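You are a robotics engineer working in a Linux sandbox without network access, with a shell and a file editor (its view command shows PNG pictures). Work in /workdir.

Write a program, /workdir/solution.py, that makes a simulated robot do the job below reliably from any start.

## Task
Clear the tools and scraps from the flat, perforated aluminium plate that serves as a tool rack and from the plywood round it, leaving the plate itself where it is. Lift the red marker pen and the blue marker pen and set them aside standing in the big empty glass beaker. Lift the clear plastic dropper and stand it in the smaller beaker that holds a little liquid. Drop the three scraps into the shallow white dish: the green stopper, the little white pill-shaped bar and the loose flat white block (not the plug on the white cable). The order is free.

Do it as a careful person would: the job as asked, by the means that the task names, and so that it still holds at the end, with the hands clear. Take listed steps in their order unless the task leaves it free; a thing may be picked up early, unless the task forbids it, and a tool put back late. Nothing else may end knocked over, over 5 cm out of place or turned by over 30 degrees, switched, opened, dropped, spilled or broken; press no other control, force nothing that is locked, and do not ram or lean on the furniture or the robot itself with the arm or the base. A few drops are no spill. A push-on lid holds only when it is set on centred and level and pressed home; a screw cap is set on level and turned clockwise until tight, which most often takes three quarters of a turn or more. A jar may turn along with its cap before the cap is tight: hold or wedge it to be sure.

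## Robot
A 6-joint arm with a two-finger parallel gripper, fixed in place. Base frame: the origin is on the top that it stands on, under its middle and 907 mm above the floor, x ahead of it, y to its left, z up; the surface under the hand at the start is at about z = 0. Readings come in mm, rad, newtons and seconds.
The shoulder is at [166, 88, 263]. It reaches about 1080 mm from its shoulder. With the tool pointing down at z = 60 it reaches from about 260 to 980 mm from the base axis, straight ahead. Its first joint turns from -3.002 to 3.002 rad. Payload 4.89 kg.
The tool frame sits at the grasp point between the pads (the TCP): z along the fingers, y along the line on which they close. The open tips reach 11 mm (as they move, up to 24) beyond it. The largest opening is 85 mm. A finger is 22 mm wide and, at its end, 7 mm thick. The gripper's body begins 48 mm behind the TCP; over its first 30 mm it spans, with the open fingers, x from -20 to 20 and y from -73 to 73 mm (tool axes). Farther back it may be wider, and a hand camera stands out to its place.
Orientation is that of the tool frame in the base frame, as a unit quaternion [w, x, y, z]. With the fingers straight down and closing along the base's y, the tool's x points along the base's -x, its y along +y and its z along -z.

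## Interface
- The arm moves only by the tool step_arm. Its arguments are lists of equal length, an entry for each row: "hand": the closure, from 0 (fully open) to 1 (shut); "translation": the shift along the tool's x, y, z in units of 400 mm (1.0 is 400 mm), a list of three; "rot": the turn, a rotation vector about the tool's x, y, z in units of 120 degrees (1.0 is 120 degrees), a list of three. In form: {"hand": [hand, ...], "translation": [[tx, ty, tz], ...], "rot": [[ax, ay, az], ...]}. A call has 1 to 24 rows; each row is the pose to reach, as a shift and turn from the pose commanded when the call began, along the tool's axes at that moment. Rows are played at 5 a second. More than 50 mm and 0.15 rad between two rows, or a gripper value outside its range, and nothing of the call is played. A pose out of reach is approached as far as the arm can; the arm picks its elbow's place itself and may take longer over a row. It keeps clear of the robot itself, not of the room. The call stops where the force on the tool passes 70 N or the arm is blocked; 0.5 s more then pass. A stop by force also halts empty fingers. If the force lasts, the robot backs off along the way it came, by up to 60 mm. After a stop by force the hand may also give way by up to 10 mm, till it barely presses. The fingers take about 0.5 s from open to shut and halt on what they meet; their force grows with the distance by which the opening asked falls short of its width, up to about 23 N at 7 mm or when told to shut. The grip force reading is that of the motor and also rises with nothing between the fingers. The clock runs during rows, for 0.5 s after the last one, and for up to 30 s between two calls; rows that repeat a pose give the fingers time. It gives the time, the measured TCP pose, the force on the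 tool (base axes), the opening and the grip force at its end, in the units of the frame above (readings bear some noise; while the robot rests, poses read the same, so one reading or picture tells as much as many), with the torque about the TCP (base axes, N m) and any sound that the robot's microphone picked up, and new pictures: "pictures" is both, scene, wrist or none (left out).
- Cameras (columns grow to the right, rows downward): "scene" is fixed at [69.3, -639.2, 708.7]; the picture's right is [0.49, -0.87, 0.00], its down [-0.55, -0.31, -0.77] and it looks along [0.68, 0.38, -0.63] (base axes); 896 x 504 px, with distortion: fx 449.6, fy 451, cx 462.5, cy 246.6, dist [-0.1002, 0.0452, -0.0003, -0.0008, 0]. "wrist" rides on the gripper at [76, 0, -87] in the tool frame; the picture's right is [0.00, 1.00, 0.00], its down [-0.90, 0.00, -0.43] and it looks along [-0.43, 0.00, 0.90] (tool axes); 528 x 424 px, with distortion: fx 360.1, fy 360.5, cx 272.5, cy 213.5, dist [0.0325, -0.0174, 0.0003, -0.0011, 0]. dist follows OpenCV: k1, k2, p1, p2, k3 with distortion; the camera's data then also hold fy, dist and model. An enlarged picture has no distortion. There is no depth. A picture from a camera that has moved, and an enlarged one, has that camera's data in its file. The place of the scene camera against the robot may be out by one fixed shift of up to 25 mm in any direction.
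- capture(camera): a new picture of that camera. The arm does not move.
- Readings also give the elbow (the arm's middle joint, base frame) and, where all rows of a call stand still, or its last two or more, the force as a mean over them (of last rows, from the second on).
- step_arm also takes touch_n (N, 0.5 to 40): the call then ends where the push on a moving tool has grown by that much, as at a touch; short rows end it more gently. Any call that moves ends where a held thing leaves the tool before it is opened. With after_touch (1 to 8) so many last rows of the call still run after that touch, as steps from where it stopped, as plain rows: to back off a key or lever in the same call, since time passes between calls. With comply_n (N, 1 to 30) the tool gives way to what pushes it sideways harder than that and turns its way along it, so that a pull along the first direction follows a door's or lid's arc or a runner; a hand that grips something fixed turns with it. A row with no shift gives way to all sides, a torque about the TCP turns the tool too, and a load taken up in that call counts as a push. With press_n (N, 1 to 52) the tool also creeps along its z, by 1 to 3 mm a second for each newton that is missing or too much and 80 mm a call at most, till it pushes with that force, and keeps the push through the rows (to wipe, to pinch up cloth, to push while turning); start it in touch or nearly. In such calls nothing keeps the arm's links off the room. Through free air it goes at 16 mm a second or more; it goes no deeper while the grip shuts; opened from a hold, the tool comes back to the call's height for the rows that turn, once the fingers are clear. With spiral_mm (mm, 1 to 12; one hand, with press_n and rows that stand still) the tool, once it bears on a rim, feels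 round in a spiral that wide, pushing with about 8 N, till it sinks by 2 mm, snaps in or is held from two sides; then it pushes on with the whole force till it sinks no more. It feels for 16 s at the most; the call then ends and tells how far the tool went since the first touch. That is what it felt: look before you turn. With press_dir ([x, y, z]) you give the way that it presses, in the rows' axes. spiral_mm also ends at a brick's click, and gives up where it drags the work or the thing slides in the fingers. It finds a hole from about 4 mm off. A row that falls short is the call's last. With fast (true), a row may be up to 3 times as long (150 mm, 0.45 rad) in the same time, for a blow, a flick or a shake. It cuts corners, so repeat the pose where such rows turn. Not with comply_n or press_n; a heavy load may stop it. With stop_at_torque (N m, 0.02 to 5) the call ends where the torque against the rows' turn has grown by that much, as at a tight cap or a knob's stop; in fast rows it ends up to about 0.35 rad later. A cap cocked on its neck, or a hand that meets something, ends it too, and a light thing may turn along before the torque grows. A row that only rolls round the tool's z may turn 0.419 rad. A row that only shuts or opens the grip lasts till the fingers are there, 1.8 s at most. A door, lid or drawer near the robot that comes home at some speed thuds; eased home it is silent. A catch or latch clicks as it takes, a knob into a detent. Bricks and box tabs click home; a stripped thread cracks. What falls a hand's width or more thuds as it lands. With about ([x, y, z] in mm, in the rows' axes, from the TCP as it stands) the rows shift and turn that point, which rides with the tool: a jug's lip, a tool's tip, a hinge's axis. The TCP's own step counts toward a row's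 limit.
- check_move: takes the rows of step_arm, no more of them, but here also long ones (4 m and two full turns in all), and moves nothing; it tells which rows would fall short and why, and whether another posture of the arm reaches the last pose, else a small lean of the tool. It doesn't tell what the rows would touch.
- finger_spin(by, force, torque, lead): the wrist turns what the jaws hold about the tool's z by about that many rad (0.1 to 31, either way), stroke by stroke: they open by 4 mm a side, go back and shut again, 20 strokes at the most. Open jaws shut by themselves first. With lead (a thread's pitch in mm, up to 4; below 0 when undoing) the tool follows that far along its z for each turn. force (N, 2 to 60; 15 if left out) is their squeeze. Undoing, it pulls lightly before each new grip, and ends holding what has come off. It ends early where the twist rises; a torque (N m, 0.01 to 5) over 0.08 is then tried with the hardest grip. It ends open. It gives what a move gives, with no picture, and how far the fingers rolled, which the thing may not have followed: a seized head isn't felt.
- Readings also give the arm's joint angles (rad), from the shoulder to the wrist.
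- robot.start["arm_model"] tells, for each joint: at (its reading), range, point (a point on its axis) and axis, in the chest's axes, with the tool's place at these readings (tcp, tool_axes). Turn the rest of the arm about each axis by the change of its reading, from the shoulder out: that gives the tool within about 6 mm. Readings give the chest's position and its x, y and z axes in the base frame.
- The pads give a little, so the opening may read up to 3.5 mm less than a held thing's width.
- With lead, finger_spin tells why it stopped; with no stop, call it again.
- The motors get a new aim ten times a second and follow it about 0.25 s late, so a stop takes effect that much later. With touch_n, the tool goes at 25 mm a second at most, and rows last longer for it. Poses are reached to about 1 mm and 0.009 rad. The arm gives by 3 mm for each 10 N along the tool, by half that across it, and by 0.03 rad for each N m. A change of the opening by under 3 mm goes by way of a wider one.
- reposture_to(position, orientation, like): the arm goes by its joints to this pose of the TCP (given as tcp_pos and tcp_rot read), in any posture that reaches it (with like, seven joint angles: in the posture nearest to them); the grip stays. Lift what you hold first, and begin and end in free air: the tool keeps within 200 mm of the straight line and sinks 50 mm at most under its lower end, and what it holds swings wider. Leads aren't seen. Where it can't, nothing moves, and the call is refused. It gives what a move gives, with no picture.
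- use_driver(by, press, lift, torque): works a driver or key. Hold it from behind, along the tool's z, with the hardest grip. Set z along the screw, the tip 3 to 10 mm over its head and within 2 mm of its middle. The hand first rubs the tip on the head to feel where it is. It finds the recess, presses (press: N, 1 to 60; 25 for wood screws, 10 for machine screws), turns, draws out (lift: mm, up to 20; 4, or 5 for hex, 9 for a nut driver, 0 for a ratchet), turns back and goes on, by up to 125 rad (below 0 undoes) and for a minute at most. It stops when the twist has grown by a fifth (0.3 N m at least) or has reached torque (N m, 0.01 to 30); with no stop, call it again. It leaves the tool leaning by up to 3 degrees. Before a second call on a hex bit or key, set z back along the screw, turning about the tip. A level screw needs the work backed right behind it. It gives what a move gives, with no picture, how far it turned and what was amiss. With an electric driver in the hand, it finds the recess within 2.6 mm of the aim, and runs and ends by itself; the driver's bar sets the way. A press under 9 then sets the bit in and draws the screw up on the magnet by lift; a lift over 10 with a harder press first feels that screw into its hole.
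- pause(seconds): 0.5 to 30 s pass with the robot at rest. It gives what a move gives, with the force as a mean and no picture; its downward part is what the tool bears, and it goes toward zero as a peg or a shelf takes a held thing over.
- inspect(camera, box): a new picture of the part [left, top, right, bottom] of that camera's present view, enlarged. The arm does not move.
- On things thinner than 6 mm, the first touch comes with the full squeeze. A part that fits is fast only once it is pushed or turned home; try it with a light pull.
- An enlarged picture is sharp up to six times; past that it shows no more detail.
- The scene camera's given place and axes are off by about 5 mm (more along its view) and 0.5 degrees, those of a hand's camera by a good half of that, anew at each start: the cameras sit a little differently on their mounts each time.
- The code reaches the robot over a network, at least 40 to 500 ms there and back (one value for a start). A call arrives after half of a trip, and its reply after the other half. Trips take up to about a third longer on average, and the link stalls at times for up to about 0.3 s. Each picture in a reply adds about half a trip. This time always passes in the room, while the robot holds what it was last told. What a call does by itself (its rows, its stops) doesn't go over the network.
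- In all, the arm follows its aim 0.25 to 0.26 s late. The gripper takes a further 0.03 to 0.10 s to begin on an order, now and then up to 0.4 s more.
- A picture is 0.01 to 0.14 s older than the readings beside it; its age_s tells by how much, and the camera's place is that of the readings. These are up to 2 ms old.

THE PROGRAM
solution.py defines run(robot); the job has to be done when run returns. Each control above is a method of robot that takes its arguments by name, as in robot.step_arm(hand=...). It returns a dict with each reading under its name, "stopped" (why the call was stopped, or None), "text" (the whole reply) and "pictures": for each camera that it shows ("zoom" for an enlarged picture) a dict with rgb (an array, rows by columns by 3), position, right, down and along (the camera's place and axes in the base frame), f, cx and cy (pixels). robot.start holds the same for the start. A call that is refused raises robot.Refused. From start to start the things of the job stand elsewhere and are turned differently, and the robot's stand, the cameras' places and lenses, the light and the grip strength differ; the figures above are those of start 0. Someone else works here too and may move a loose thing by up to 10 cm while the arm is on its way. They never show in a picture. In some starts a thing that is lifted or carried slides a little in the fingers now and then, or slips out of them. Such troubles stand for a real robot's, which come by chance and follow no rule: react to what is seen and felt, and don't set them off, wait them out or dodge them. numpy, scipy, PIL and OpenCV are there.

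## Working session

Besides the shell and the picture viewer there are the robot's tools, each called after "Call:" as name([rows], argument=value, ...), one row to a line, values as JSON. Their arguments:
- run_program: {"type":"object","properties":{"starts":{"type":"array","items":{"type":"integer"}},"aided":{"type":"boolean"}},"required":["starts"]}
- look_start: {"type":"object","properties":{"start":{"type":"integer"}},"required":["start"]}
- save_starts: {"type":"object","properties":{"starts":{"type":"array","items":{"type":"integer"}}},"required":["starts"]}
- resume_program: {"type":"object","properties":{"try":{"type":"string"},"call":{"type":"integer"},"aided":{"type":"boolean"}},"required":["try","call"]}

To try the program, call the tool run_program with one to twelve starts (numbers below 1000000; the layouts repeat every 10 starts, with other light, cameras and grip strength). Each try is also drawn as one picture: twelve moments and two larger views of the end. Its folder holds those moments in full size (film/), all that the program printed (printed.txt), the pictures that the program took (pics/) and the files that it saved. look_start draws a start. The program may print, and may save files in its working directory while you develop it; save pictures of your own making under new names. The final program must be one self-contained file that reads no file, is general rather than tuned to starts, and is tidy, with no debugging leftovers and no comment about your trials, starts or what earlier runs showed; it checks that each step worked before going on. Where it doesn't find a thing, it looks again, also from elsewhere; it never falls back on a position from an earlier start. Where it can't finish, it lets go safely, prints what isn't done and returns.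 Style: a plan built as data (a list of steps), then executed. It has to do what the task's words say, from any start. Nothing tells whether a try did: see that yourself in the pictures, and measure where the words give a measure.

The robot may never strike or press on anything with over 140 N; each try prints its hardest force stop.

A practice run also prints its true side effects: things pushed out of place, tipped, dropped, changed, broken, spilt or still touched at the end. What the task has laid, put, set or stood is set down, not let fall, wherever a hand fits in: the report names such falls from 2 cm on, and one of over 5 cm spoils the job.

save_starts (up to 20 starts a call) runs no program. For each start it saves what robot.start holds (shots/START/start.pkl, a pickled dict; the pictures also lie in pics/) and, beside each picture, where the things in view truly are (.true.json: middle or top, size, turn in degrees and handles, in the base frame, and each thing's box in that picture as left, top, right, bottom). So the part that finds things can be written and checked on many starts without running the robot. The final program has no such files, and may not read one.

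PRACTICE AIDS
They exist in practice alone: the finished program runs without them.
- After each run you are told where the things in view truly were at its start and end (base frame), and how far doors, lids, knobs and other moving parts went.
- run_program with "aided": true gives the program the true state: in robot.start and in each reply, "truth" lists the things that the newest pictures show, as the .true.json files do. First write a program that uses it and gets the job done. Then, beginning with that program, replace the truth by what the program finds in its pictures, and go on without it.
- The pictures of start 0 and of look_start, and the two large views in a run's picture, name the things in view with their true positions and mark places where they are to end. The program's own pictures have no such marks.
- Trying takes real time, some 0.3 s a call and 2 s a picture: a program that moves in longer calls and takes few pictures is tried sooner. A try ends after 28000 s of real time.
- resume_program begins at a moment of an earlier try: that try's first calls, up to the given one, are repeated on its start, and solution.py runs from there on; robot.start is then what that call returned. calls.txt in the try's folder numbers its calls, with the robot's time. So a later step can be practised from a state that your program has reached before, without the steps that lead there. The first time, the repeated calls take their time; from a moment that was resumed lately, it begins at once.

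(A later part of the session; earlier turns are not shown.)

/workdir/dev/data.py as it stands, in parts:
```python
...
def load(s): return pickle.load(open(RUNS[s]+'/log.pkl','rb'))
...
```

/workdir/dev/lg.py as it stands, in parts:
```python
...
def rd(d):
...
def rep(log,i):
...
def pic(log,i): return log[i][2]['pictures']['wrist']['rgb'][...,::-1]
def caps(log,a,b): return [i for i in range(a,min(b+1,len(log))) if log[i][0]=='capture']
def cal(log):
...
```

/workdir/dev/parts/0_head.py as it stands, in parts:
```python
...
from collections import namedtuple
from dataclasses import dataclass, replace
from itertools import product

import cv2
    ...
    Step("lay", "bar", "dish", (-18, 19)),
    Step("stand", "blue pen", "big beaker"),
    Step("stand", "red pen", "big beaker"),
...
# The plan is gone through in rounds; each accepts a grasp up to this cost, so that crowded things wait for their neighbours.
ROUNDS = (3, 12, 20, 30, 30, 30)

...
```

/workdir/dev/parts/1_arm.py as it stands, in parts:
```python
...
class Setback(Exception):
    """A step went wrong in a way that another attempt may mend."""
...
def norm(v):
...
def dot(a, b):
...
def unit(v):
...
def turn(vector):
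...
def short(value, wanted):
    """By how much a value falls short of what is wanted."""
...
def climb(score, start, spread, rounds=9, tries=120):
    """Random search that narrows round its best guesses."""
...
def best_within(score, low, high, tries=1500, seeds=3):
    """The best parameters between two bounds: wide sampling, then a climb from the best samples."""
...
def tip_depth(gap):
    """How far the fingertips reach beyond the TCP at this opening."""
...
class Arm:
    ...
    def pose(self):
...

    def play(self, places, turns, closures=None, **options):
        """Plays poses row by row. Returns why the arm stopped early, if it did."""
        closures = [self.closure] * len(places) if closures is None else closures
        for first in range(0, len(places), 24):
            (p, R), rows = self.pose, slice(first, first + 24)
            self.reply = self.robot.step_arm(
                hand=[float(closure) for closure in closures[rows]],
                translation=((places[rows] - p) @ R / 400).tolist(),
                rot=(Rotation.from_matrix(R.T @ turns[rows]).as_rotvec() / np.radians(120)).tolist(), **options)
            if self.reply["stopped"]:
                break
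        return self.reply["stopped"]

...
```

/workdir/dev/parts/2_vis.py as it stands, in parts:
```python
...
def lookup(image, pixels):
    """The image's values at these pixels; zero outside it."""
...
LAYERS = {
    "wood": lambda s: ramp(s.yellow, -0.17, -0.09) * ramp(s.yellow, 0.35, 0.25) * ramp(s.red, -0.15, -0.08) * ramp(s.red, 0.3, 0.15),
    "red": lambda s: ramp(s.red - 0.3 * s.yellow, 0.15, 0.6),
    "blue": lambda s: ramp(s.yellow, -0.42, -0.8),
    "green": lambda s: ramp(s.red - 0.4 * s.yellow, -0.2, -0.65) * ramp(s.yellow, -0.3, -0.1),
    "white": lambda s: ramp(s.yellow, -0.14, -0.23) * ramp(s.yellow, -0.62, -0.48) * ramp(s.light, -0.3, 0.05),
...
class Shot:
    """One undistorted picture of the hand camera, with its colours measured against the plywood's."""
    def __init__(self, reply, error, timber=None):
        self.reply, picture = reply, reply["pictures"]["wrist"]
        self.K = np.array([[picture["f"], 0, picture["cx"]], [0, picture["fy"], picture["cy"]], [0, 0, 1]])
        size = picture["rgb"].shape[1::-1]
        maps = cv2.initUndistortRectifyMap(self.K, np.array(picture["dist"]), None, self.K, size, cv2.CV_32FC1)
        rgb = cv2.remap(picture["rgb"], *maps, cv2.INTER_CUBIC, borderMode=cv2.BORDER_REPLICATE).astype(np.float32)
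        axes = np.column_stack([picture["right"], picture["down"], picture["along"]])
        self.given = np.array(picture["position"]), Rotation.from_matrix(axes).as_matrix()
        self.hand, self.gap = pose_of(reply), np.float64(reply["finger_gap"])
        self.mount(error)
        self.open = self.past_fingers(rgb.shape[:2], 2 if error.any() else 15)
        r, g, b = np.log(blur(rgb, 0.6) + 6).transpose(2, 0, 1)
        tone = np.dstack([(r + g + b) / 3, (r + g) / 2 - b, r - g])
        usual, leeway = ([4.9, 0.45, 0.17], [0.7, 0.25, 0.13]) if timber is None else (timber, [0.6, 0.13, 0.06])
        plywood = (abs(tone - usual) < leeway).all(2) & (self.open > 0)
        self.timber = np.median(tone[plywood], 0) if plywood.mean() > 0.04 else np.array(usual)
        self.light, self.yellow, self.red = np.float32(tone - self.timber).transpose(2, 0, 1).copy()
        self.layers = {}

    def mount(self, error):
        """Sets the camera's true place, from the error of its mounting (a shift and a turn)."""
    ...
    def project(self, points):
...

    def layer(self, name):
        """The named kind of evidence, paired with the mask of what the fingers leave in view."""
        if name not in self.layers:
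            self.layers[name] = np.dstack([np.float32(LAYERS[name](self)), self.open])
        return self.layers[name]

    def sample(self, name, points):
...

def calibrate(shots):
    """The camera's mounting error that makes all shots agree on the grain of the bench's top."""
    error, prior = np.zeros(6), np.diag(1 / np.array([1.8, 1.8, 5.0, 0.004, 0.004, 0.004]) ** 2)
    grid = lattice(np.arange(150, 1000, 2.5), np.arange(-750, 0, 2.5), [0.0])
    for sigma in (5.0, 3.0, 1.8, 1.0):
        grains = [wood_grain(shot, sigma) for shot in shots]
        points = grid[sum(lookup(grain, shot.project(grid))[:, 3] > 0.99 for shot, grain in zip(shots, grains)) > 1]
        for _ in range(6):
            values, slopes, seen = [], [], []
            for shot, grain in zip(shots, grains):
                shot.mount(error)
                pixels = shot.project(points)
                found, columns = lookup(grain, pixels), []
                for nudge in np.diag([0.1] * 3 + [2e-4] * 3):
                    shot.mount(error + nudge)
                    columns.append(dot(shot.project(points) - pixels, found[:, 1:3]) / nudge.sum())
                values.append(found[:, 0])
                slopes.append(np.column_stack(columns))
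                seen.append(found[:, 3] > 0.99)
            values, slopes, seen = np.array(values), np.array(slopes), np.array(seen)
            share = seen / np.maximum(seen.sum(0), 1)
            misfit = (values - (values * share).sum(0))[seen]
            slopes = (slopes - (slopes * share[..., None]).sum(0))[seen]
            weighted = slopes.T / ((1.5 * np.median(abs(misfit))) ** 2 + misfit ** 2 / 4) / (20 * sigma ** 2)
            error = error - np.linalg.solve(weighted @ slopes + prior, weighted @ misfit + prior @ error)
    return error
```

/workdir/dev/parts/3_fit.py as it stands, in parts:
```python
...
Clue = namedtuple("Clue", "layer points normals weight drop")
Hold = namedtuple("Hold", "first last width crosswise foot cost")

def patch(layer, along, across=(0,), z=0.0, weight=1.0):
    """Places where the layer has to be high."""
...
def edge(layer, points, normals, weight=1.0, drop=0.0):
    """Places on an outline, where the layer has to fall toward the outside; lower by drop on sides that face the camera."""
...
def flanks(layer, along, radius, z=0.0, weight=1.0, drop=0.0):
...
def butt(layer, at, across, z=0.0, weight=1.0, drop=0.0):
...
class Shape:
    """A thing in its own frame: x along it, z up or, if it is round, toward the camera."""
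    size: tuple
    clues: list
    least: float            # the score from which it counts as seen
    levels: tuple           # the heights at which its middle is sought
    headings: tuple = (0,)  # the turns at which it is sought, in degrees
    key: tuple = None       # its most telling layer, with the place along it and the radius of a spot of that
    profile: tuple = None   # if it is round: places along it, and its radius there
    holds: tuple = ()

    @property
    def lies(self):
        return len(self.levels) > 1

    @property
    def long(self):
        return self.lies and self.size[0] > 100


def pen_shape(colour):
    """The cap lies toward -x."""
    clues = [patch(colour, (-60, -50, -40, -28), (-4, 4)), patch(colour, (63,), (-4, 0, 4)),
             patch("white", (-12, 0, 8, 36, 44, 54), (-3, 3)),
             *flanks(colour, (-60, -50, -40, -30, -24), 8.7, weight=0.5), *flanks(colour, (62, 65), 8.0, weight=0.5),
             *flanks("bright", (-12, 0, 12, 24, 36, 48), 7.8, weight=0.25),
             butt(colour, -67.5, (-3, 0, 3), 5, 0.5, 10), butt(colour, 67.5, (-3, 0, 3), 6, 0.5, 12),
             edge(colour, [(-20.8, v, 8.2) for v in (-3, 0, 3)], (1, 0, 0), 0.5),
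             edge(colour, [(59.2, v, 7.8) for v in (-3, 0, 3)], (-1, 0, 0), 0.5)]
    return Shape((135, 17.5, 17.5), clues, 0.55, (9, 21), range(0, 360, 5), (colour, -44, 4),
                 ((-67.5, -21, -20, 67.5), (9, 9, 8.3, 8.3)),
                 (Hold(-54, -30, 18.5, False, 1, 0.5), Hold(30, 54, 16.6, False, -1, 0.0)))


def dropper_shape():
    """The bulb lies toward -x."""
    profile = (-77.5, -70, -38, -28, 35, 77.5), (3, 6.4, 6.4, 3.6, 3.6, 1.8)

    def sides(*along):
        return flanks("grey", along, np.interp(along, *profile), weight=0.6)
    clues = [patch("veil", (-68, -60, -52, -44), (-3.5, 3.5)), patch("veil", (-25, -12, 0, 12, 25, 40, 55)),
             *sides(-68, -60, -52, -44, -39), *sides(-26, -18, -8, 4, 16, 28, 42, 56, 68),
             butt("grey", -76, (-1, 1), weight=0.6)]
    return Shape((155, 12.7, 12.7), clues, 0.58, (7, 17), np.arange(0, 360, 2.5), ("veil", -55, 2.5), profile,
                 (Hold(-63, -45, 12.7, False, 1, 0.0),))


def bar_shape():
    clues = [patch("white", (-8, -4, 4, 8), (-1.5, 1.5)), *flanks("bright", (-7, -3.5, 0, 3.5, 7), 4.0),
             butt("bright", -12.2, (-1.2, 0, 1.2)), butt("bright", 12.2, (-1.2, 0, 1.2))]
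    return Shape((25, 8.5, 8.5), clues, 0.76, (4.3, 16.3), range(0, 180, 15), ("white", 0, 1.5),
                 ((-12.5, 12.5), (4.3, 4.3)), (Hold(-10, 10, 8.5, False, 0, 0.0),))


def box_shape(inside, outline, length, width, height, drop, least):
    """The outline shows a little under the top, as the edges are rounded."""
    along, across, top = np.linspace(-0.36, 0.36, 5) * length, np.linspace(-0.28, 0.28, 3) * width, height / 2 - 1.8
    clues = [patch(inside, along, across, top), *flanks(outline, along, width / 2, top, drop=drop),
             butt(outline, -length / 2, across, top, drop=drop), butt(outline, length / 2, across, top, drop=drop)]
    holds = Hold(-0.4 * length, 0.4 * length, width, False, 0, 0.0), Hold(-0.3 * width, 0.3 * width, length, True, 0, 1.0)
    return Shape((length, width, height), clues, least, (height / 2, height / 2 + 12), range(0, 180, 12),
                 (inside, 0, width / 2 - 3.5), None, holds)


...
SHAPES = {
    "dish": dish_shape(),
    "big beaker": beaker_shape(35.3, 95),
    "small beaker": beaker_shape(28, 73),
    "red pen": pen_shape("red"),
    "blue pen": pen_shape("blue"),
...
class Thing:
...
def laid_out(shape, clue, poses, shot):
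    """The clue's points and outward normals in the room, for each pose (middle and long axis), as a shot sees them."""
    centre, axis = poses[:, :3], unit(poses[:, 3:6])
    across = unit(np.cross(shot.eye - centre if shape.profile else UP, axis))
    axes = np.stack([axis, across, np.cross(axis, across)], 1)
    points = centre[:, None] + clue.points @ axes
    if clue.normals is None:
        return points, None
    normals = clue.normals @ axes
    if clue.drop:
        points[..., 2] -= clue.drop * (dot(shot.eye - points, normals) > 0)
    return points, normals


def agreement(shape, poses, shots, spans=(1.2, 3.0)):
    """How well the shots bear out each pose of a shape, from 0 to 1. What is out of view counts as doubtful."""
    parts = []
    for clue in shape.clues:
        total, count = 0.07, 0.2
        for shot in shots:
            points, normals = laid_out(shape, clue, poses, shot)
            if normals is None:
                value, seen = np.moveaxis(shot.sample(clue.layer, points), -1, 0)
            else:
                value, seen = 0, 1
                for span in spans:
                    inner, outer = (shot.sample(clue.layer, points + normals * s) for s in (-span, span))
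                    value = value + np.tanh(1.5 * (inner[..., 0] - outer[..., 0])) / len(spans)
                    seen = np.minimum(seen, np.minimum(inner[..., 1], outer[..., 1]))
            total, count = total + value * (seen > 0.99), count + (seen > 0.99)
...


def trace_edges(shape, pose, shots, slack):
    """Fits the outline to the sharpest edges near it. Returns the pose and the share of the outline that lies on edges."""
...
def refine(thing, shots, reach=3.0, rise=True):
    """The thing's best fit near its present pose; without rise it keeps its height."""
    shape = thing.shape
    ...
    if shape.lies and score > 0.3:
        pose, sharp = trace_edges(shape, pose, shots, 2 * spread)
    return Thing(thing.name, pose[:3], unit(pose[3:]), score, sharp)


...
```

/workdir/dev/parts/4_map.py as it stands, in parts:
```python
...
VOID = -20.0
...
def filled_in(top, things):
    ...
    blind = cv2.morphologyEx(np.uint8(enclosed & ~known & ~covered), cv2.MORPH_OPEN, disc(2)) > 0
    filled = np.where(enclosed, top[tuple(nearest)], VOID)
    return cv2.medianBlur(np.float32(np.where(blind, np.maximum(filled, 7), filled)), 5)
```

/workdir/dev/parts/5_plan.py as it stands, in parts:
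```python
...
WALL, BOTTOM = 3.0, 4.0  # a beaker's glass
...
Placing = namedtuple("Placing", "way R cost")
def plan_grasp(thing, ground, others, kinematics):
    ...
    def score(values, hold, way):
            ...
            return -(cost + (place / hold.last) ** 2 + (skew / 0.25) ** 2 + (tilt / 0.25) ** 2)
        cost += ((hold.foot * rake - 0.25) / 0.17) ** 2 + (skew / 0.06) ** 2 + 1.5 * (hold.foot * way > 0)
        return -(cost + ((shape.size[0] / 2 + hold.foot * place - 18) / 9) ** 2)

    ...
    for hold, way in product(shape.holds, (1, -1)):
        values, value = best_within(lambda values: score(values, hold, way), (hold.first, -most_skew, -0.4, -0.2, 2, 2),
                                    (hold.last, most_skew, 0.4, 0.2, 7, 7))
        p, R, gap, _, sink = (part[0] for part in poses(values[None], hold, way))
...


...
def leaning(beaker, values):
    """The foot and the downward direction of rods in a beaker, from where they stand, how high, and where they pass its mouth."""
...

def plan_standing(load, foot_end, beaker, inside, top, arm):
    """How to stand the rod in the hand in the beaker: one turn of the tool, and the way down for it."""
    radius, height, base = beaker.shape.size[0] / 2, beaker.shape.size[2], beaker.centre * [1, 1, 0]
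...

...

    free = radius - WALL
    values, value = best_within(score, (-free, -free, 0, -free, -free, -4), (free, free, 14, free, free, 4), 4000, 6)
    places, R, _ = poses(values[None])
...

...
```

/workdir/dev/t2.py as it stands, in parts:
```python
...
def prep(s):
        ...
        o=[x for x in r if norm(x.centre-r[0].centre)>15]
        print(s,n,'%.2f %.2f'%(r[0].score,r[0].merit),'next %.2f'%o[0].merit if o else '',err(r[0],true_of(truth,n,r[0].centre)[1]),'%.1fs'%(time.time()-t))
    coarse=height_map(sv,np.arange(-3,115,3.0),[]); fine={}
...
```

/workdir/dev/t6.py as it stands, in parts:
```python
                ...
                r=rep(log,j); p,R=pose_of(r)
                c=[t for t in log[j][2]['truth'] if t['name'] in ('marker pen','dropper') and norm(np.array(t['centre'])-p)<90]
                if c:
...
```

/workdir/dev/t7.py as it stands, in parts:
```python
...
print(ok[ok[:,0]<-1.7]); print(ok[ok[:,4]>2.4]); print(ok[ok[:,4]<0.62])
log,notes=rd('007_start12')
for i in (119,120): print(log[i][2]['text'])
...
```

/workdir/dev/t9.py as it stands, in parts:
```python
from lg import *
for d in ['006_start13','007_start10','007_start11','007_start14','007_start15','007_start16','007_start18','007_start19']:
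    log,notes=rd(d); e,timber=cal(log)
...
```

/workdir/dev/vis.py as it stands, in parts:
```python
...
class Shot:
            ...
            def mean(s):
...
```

```bash
cd /workdir/dev && cp -r parts parts_v1 && python - <<'E'
import re
def sub(f,a,b,cnt=1):
    s=open('parts/'+f).read(); assert a in s,(f,a); open('parts/'+f,'w').write(s.replace(a,b,cnt))
sub('0_head.py','from dataclasses import dataclass, replace\n','from dataclasses import dataclass, replace\nfrom functools import lru_cache\n')
sub('0_head.py','ROUNDS = (3, 12, 20, 30, 30, 30)','ROUNDS = (4, 12, 20, 30, 30, 30, 30, 30)')
# arm
sub('1_arm.py','''    def play(self, places, turns, closures=None, **options):
        """Plays poses row by row. Returns why the arm stopped early, if it did."""
        closures = [self.closure] * len(places) if closures is None else closures
        for first in range(0, len(places), 24):
            (p, R), rows = self.pose, slice(first, first + 24)
            self.reply = self.robot.step_arm(
                hand=[float(closure) for closure in closures[rows]],
                translation=((places[rows] - p) @ R / 400).tolist(),
                rot=(Rotation.from_matrix(R.T @ turns[rows]).as_rotvec() / np.radians(120)).tolist(), **options)
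            if self.reply["stopped"]:
''','''    def rows(self, places, turns, closures):
        """Poses as the robot takes them; turns of over half a circle keep their direction."""
        p, R = self.pose
        vectors = Rotation.from_matrix(R.T @ turns).as_rotvec()
        for before, vector in zip(vectors, vectors[1:]):
            if norm(vector - before) > np.pi:
                vector -= 2 * np.pi * unit(vector)
        return {"hand": [float(closure) for closure in closures], "translation": ((places - p) @ R / 400).tolist(),
                "rot": (vectors / np.radians(120)).tolist()}

    def reaches(self, places, turns):
        """Whether the robot can take the tool through these poses, 24 at the most."""
        try:
            return "would fall short" not in self.robot.check_move(**self.rows(places, turns, [self.closure] * len(places)))["text"]
        except self.robot.Refused:
            return False

    def play(self, places, turns, closures=None, **options):
        """Plays poses row by row. Returns why the arm stopped early, if it did."""
        closures = [self.closure] * len(places) if closures is None else closures
        for first in range(0, len(places), 24):
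            part = slice(first, first + 24)
            try:
                self.reply = self.robot.step_arm(**self.rows(places[part], turns[part], closures[part]), **options)
            except self.robot.Refused as refusal:
                raise Setback(f"a move was refused: {refusal}") from refusal
            if self.reply["stopped"]:
''')
# vis
sub('2_vis.py','''        self.layers = {}
''','')
sub('2_vis.py','''    def layer(self, name):
        """The named kind of evidence, paired with the mask of what the fingers leave in view."""
        if name not in self.layers:
            self.layers[name] = np.dstack([np.float32(LAYERS[name](self)), self.open])
        return self.layers[name]
''','''    @lru_cache(maxsize=32)
    def layer(self, name):
        """The named kind of evidence, paired with the mask of what is in view."""
        return np.dstack([np.float32(LAYERS[name](self)), self.open])
''')
s=open('parts/2_vis.py').read()
i=s.index('        points = grid[sum(lookup')
s=s[:i]+'''        seen = [np.flatnonzero(lookup(grain, shot.project(grid))[:, 3] > 0.99) for shot, grain in zip(shots, grains)]
        count = np.bincount(np.concatenate(seen), minlength=len(grid))
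        seen = [cells[count[cells] > 1] for cells in seen]
        index = np.concatenate(seen)
        for _ in range(6):
            table = np.hstack([grain_at(shot, grain, grid[cells], error)
                               for shot, grain, cells in zip(shots, grains, seen) if len(cells)])
            for row in table:
                row -= np.bincount(index, row)[index] / count[index]
            misfit, slopes = table[0], table[1:]
            weighted = slopes / ((1.5 * np.median(abs(misfit))) ** 2 + misfit ** 2 / 4) / (20 * sigma ** 2)
            error = error - np.linalg.solve(weighted @ slopes.T + prior, weighted @ misfit + prior @ error)
    return error
'''
s=s.replace('''def calibrate(shots):''','''def grain_at(shot, grain, points, error):
    """The grain that a shot shows at these points, and how it changes with each part of the mounting error."""
    shot.mount(error)
    pixels = shot.project(points)
    found = lookup(grain, pixels)
    rows = [found[:, 0]]
    for nudge in np.diag([0.1] * 3 + [2e-4] * 3):
        shot.mount(error + nudge)
        rows.append(dot(shot.project(points) - pixels, found[:, 1:3]) / nudge.sum())
    return np.array(rows)


def calibrate(shots):''')
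open('parts/2_vis.py','w').write(s)
# fit
sub('3_fit.py','''    normals = clue.normals @ axes
    if clue.drop:
        points[..., 2] -= clue.drop * (dot(shot.eye - points, normals) > 0)
    return points, normals
''','''    normals, ray = clue.normals @ axes, unit(shot.eye - centre)[:, None]
    if clue.drop:
        points -= clue.drop * axes[:, 2:] * (dot(shot.eye - points, normals) > 0)[..., None]
    return points, unit(normals - ray * dot(normals, ray)[..., None]) if shape.long else normals
''')
sub('3_fit.py','''def agreement(shape, poses, shots, spans=(1.2, 3.0)):
    """How well the shots bear out each pose of a shape, from 0 to 1. What is out of view counts as doubtful."""
    parts = []
    for clue in shape.clues:
        total, count = 0.07, 0.2
''','''def agreement(shape, poses, shots, spans=(1.2, 3.0), unseen=0.35):
    """How well the shots bear out each pose of a shape, from 0 to 1. What is out of view scores as unseen."""
    parts = []
    for clue in shape.clues:
        total, count = 0.2 * unseen, 0.2
''')
sub('3_fit.py','''    clues = [patch(colour, (-60, -50, -40, -28), (-4, 4)), patch(colour, (63,), (-4, 0, 4)),
             patch("white", (-12, 0, 8, 36, 44, 54), (-3, 3)),
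             *flanks(colour, (-60, -50, -40, -30, -24), 8.7, weight=0.5), *flanks(colour, (62, 65), 8.0, weight=0.5),
             *flanks("bright", (-12, 0, 12, 24, 36, 48), 7.8, weight=0.25),
             butt(colour, -67.5, (-3, 0, 3), 5, 0.5, 10), butt(colour, 67.5, (-3, 0, 3), 6, 0.5, 12),
             edge(colour, [(-20.8, v, 8.2) for v in (-3, 0, 3)], (1, 0, 0), 0.5),
             edge(colour, [(59.2, v, 7.8) for v in (-3, 0, 3)], (-1, 0, 0), 0.5)]
    return Shape((135, 17.5, 17.5), clues, 0.55, (9, 21), range(0, 360, 5), (colour, -44, 4),
                 ((-67.5, -21, -20, 67.5), (9, 9, 8.3, 8.3)),
                 (Hold(-54, -30, 18.5, False, 1, 0.5), Hold(30, 54, 16.6, False, -1, 0.0)))
''','''    paint = [patch(colour, (-60, -50, -40, -28), (-4, 4), 7.5), patch(colour, (63,), (-4, 0, 4), 7),
             *flanks(colour, (-60, -50, -40, -30, -24), 8.7, weight=0.5), *flanks(colour, (62, 65), 8.0, weight=0.5),
             butt(colour, -67.5, (-3, 0, 3), 7, 0.5, 14), butt(colour, 67.5, (-3, 0, 3), 7.3, 0.5, 14.6),
             edge(colour, [(-20.8, v, 8.2) for v in (-3, 0, 3)], (1, 0, 0), 0.5),
             edge(colour, [(59.2, v, 7.8) for v in (-3, 0, 3)], (-1, 0, 0), 0.5)]
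    barrel = [patch("white", (-12, 0, 8, 36, 44, 54), (-3, 3), 7), *flanks("bright", (-12, 0, 12, 24, 36, 48), 7.8, weight=0.25)]
    return Shape((135, 17.5, 17.5), paint + barrel, 0.55, (9, 21), range(0, 360, 5), (colour, -44, 4),
                 ((-67.5, -21, -20, 67.5), (9, 9, 8.3, 8.3)),
                 (Hold(-54, -30, 18.5, False, 1, 0.5, 0.25), Hold(30, 54, 16.6, False, -1, 0.0, 0.25)), paint, paint)
''')
sub('3_fit.py','''Hold = namedtuple("Hold", "first last width crosswise foot cost")''','''# Where a thing may be gripped; for a rod also the end that it is to stand on, and how far the fingers slant toward that end.
Hold = namedtuple("Hold", "first last width crosswise foot cost rake", defaults=[0, 0.0, 0.0])''')
sub('3_fit.py','''    holds: tuple = ()
''','''    holds: tuple = ()
    held: list = None       # a rod's clues when it is in the hand
    standing: list = None   # and when it stands in a beaker
''')
sub('3_fit.py','''    clues = [patch("veil", (-68, -60, -52, -44), (-3.5, 3.5)), patch("veil", (-25, -12, 0, 12, 25, 40, 55)),
             *sides(-68, -60, -52, -44, -39), *sides(-26, -18, -8, 4, 16, 28, 42, 56, 68),
             butt("grey", -76, (-1, 1), weight=0.6)]
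    return Shape((155, 12.7, 12.7), clues, 0.58, (7, 17), np.arange(0, 360, 2.5), ("veil", -55, 2.5), profile,
                 (Hold(-63, -45, 12.7, False, 1, 0.0),))
''','''    bulb = [*sides(-68, -60, -52, -44, -39), butt("grey", -76, (-1, 1), weight=0.6)]
    stem = sides(-26, -18, -8, 4, 16, 28, 42, 56, 68)
    veils = [patch("veil", (-68, -60, -52, -44), (-3.5, 3.5)), patch("veil", (-25, -12, 0, 12, 25, 40, 55))]
    return Shape((155, 12.7, 12.7), bulb + stem + veils, 0.58, (7, 17), np.arange(0, 360, 2.5), ("veil", -55, 2.5), profile,
                 (Hold(-63, -45, 12.7, False, 1, 0.0, 0.38),),
                 stem + sides(60, 68, 75) + [butt("grey", 77.5, (-0.5, 0.5), 1.5)], bulb + sides(-26, -18, -8))
''')
sub('3_fit.py','(Hold(-10, 10, 8.5, False, 0, 0.0),)','(Hold(-10, 10, 8.5, False),)')
sub('3_fit.py','Hold(-0.4 * length, 0.4 * length, width, False, 0, 0.0), Hold(-0.3 * width, 0.3 * width, length, True, 0, 1.0)','Hold(-0.4 * length, 0.4 * length, width, False), Hold(-0.3 * width, 0.3 * width, length, True, cost=1.0)')
sub('3_fit.py','''        pose, sharp = trace_edges(shape, pose, shots, 2 * spread)
''','''        pose, sharp = trace_edges(shape, pose, shots, 2 * spread)
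        pose[2] += min(short(pose[2], shape.size[2] / 2), 1.5) * (not shape.long)
''')
sub('4_map.py','filled = np.where(enclosed, top[tuple(nearest)], VOID)','filled = np.where(enclosed, (top * (abs(top) > 2))[tuple(nearest)], VOID)')
sub('5_plan.py','((hold.foot * rake - 0.25) / 0.17) ** 2','((hold.foot * rake - hold.rake) / 0.12) ** 2')
sub('5_plan.py','(hold.first, -most_skew, -0.4, -0.2, 2, 2),\n                                    (hold.last, most_skew, 0.4, 0.2, 7, 7))','(hold.first, -most_skew, -0.48, -0.2, 2, 2),\n                                    (hold.last, most_skew, 0.48, 0.2, 7, 7))')
s=open('parts/5_plan.py').read()
i=s.index('    free = radius - WALL\n')
s=s[:i]+'''    free, placings = radius - WALL, []
    for azimuth in np.radians(np.arange(0, 360, 45)):
        values, value = best_within(score, (-free, -free, 0, -free, -free, azimuth - 0.4), (free, free, 14, free, free, azimuth + 0.4), 900, 1)
        places, R, _ = poses(values[None])
        placings.append(Placing(places[0], R[0], -value))
    return sorted(placings, key=lambda placing: placing.cost)


def find_standing(name, beaker, shots):
    """The best fit of a rod that stands in the beaker."""
    shape, free, fits = replace(SHAPES[name], clues=SHAPES[name].standing), beaker.shape.size[0] / 2 - WALL, []

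    def poses(values, foot_end):
        foot, way, _ = leaning(beaker, values)
        return np.hstack([foot - way * shape.size[0] / 2, way * foot_end])
    for hold in shape.holds:
        values, score = best_within(lambda values: agreement(shape, poses(values, hold.foot), shots),
                                    (-free, -free, 0, -free, -free), (free, free, 10, free, free), 6000, 4)
        fits.append(Thing(name, *np.split(poses(values[None], hold.foot)[0], 2), score))
    return max(fits, key=lambda rod: rod.score)


def find_in_hand(load, shots):
    """The best fit of a held rod, in the tool frame: it may have slid along the pads or turned between them."""
    shape, pivot = replace(load.shape, clues=load.shape.held), np.array([0, 0, tip_depth(shots[0].gap) - 4])

    def poses(values):
        slide, depth, side, pitch, skew = values.T
        turns = turn(np.column_stack([np.zeros_like(pitch), pitch, skew]))
        centre = pivot + turns @ (load.centre - pivot) + np.column_stack([slide, side, depth])
        return np.stack([centre, turns @ load.axis], 1)

    def score(values):
        local, doubt = poses(values), ((values / [40, 10, 4, 1.2, 0.15]) ** 2).sum(1)
        found = [agreement(shape, (local @ R.T + [p, 0 * p]).reshape(-1, 6), [shot], unseen=0.15) for shot in shots for p, R in [shot.hand]]
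        return np.mean(found, 0) * np.exp(-0.5 * doubt)
    bounds = np.array([20, 4, 1.5, 0.7, 0.04])
    values, value = max(best_within(score, -bounds, bounds, 4000), climb(score, np.zeros(5), bounds / 8), key=lambda fit: fit[1])
    return Thing(load.name, *poses(values[None])[0], value)
'''
s=s.replace('"""How to stand the rod in the hand in the beaker: one turn of the tool, and the way down for it."""','"""Ways to stand the rod in the hand in the beaker, best first: each is one turn of the tool, and its way down."""')
open('parts/5_plan.py','w').write(s)
E
./build.sh; cat > t10.py <<'E'
from lg import *
import resource
# regression of lying fits + pens in hand + standing
for d in ['007_start10','007_start11','007_start12','007_start14','007_start16','007_start19']:
    log,notes=rd(d); t0=time.time(); e,timber=cal(log); print(d,e[:3],e[3:]*1000,'%.1fs'%(time.time()-t0))
    S=lambda c:Shot(rep(log,c),e,timber)
    num=lambda t:np.array(re.findall(r'-?\d+\.?\d*',t),float)
    for i,t in notes:
        if t.startswith('grasp'): name=t.split('[')[0][6:].strip()
        if t.startswith('sight') and 'beaker' in t: b=Thing(t.split('[')[0][6:].strip(),num(t)[:3],np.array([1.,0,0]))
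        if t.startswith('examine') and ('pen' in t or 'dropper' in t):
            n=t.split('[')[0][8:].strip(); v=num(t); th=refine(Thing(n,v[:3],unit(v[3:6])),[S(c) for c in caps(log,0,i)[-3:]])
            tr=min((x for x in log[i][2]['truth'] if x['name'] in('marker pen','dropper')),key=lambda x:norm(np.array(x['centre'])-th.centre))
            print('  ex',n,'old',v[:3]-tr['centre'],v[6:],'new',th.centre-tr['centre'],'%.2f %.2f'%(th.score,th.merit))
        if t.startswith('in hand') and 'pen' in name:
            v=num(t); load=Thing(name,v[:3],unit(v[3:6]))
            for c in caps(log,i,i+4)[:2]:
                s=S(c); s.open[:]=1; h=find_in_hand(load,[s]); p,R=s.hand
                tr=min((x for x in log[c][2]['truth'] if x['name'] in('marker pen','dropper')),key=lambda x:norm(np.array(x['centre'])-p))
                print('  hand',name,load.centre,h.centre,'true',(np.array(tr['centre'])-p)@R,'%.2f'%h.score)
        if t.startswith('standing'):
            sh=[S(c) for c in caps(log,0,i)[-3:]]
            print('  stand',name,*['%s %s %.2f'%(n,r.centre.round(),r.score) for n in ('blue pen','red pen','dropper') for r in [find_standing(n,b,sh)]],flush=True)
print(resource.getrusage(0).ru_maxrss/1e3)
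E
time python t10.py
```

```text
007_start10 [-0.85 -1.33 -0.24] [ 0.5   2.4  -1.78] 2.3s
  ex blue pen old [-1.5  0.7 -0.4] [0.88 0.74] new [-1.44  0.42 -0.56] 0.88 0.73
  hand blue pen [-48.3   0.   31.3] [-48.69  -1.37  30.77] true [-48.98  -1.53  31.78] 0.57
  hand blue pen [-48.3   0.   31.3] [-52.6    0.14  18.87] true [-49.35  -1.05  31.62] 0.33
  stand blue pen blue pen [ 558. -565.   68.] 0.40 red pen [ 555. -559.   69.] 0.04 dropper [ 570. -553.   66.] 0.48
  ex red pen old [0.7 0.2 0.6] [0.84 0.71] new [0.84 0.32 0.42] 0.86 0.70
  hand red pen [-47.4   0.   32.8] [-46.13   0.49  35.51] true [-46.8    0.95  35.97] 0.61
  hand red pen [-47.4   0.   32.8] [-45.5   -0.17  35.04] true [-47.38   0.99  36.08] 0.51
  stand red pen blue pen [ 541. -545.   71.] 0.36 red pen [ 566. -569.   71.] 0.43 dropper [ 561. -544.   74.] 0.50
  ex dropper old [1.6 0.9 0.1] [0.89 0.8 ] new [1.34 0.94 0.22] 0.89 0.81
  stand dropper blue pen [ 553. -473.   63.] 0.05 red pen [ 543. -466.   66.] 0.04 dropper [ 530. -475.   71.] 0.56
007_start11 [-0.58 -0.52 -0.18] [-3.87  0.1   2.09] 2.4s
  ex blue pen old [0.5 0.4 0.4] [0.89 0.76] new [ 0.73  0.46 -0.4 ] 0.89 0.77
  hand blue pen [-48.5  -0.   31.4] [-49.48  -0.65  31.73] true [-48.53  -1.54  31.83] 0.63
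  hand blue pen [-48.5  -0.   31.4] [-53.83   0.04  18.02] true [-48.29  -1.06  32.27] 0.32
  stand blue pen blue pen [ 330. -392.   71.] 0.35 red pen [ 338. -386.   71.] 0.04 dropper [ 335. -397.   79.] 0.49
  ex red pen old [ 0.3  0.2 -0.8] [0.88 0.78] new [ 0.35  0.52 -0.83] 0.87 0.75
  hand red pen [49.4 -0.  31.6] [50.33 -0.39 28.87] true [50.34 -0.54 31.3 ] 0.33
  hand red pen [49.4 -0.  31.6] [50.58  0.22 31.81] true [50.43 -0.74 29.93] 0.34
  stand red pen blue pen [ 324. -389.   71.] 0.32 red pen [ 335. -371.   73.] 0.33 dropper [ 326. -407.   78.] 0.53
  ex dropper old [-0.5 -1.2 -2.6] [0.9  0.73] new [-0.54 -1.29 -1.92] 0.90 0.73
  stand dropper blue pen [ 563. -637.   74.] 0.04 red pen [ 578. -615.   72.] 0.04 dropper [ 563. -638.   74.] 0.32
007_start12 [ 1.8   1.97 -2.81] [-5.84  4.77 -1.61] 2.2s
  ex blue pen old [ 0.5 -0.4  0.5] [0.9  0.81] new [ 0.55 -0.15 -0.08] 0.90 0.81
  hand blue pen [-48.1  -0.   31.5] [-47.41   0.2   33.03] true [-47.18  -0.82  33.38] 0.74
  hand blue pen [-48.1  -0.   31.5] [-47.44   0.54  36.13] true [-47.46  -1.52  36.86] 0.67
  stand blue pen blue pen [ 288. -316.   70.] 0.62 red pen [ 273. -308.   75.] 0.04 dropper [ 279. -318.   75.] 0.55
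  ex red pen old [-1.1  1.5 -0.1] [0.88 0.78] new [-1.05  1.27 -0.59] 0.88 0.79
  hand red pen [-49.1   0.   31.6] [-45.2   -0.79  41.89] true [-45.89  -1.17  41.82] 0.41
007_start14 [-0.91 -1.25  1.27] [-4.72 -2.24  1.92] 2.3s
  ex blue pen old [-1.8  0.5 -0.3] [0.89 0.78] new [-1.86  0.68 -0.24] 0.89 0.76
  hand blue pen [-49.7  -0.   31.8] [-50.67  -0.81  32.85] true [-50.53  -0.59  32.09] 0.48
  hand blue pen [-49.7  -0.   31.8] [-53.91   0.03  18.98] true [-50.53  -1.4   32.32] 0.33
  stand blue pen blue pen [ 346. -391.   68.] 0.39 red pen [ 366. -382.   73.] 0.04 dropper [ 359. -381.   71.] 0.52
  ex red pen old [ 1.  -0.4  0.1] [0.9  0.78] new [ 1.17 -0.22 -0.93] 0.90 0.79
  ex dropper old [-0.4  0.4 -2.6] [0.88 0.83] new [-0.21  0.52 -2.54] 0.88 0.83
  stand dropper blue pen [ 391. -527.   76.] 0.04 red pen [ 387. -556.   70.] 0.04 dropper [ 407. -535.   71.] 0.83
  ex red pen old [ 0.8 -0.4  0.3] [0.9  0.79] new [ 1.06 -0.14 -0.36] 0.90 0.79
  ex red pen old [ 0.8 -0.4 -0.2] [0.9  0.76] new [ 1.03 -0.28 -1.08] 0.90 0.78
007_start16 [-1.07 -2.03 -6.02] [-6.5  -2.22  0.07] 2.2s
  ex blue pen old [-1.4  0.1 -0.3] [0.89 0.78] new [-1.19  0.41 -0.5 ] 0.88 0.77
  hand blue pen [-48.9  -0.   31.2] [-49.47  -1.86  32.28] true [-50.4   -1.44  30.88] 0.51
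  hand blue pen [-48.9  -0.   31.2] [-53.16   0.27  16.14] true [-50.37  -1.62  31.14] 0.33
  stand blue pen blue pen [ 204. -322.   69.] 0.35 red pen [ 253. -339.   73.] 0.04 dropper [ 223. -330.   76.] 0.47
  ex red pen old [ 0.4 -0.8  0.4] [0.9  0.82] new [ 0.85 -0.53  0.05] 0.90 0.81
  ex dropper old [-1.2  0.  -2.8] [0.93 0.86] new [-0.9   0.44 -2.79] 0.93 0.86
  stand dropper blue pen [ 466. -645.   65.] 0.04 red pen [ 476. -618.   77.] 0.04 dropper [ 497. -614.   71.] 0.71
  ex red pen old [ 0.7 -0.6  0.4] [0.9  0.84] new [ 0.94 -1.08 -0.04] 0.90 0.83
  ex red pen old [ 0.6 -0.6  0.5] [0.9  0.83] new [ 0.86 -0.15 -0.07] 0.90 0.83
007_start19 [-0.33  1.17 -2.16] [ 1.15 -6.85 -0.04] 2.1s
  ex blue pen old [ 0.6 -1.  -0.7] [0.9  0.79] new [ 0.67 -0.45 -0.77] 0.90 0.81
  hand blue pen [-48.4   0.   30. ] [-48.89   0.57  30.5 ] true [-48.71  -1.24  29.37] 0.61
  hand blue pen [-48.4   0.   30. ] [-48.87   0.34  30.61] true [-48.77  -1.4   29.85] 0.57
  stand blue pen blue pen [ 367. -428.   69.] 0.43 red pen [ 361. -422.   77.] 0.04 dropper [ 360. -424.   73.] 0.57
  ex red pen old [-1.4 -0.8 -1.5] [0.86 0.75] new [-1.03 -0.64 -1.42] 0.86 0.74
  hand red pen [-49.8   0.   31.7] [-50.35  -0.35  31.28] true [-50.08  -1.7   30.  ] 0.56
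  hand red pen [-49.8   0.   31.7] [-51.36  -0.6   31.45] true [-51.    -1.04  30.15] 0.45
  stand red pen blue pen [ 368. -428.   68.] 0.35 red pen [ 336. -421.   68.] 0.43 dropper [ 361. -421.   74.] 0.54
  ex dropper old [ 0.4 -2.1 -1.2] [0.9  0.77] new [ 0.3  -1.72 -1.09] 0.90 0.78
  stand dropper blue pen [ 461. -551.   71.] 0.04 red pen [ 488. -546.   74.] 0.04 dropper [ 462. -545.   71.] 0.40
425.528
real	0m52.936s
user	0m59.931s
sys	0m0.698s
```

```bash
cd /workdir/dev && cat > t8.py <<'E'
from lg import *
ims=[]
for d in ['007_start10','007_start11','007_start14','007_start16']:
    log,notes=rd(d); e,timber=cal(log)
    for i,t in notes:
        if t.startswith('grasp'): name=t.split('[')[0][6:].strip()
        if t.startswith('placing') and (name=='blue pen' or d[-2:]=='11' and name=='red pen'):
            c=caps(log,i+1,i+8)[0]; s=Shot(rep(log,c),e,timber)
            x=slice(190,350); y=slice(0,300) if name=='red pen' else slice(124,424)
            ims.append(cv2.resize(np.vstack([pic(log,c)[y,x],np.uint8(np.dstack([s.layer(name[:-4])[y,x,0]*255]*3))]),None,fx=1.6,fy=1.6,interpolation=cv2.INTER_CUBIC))
cv2.imwrite('m0.png',np.hstack(ims))
E
python t8.py
```

```text
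(no output)
```

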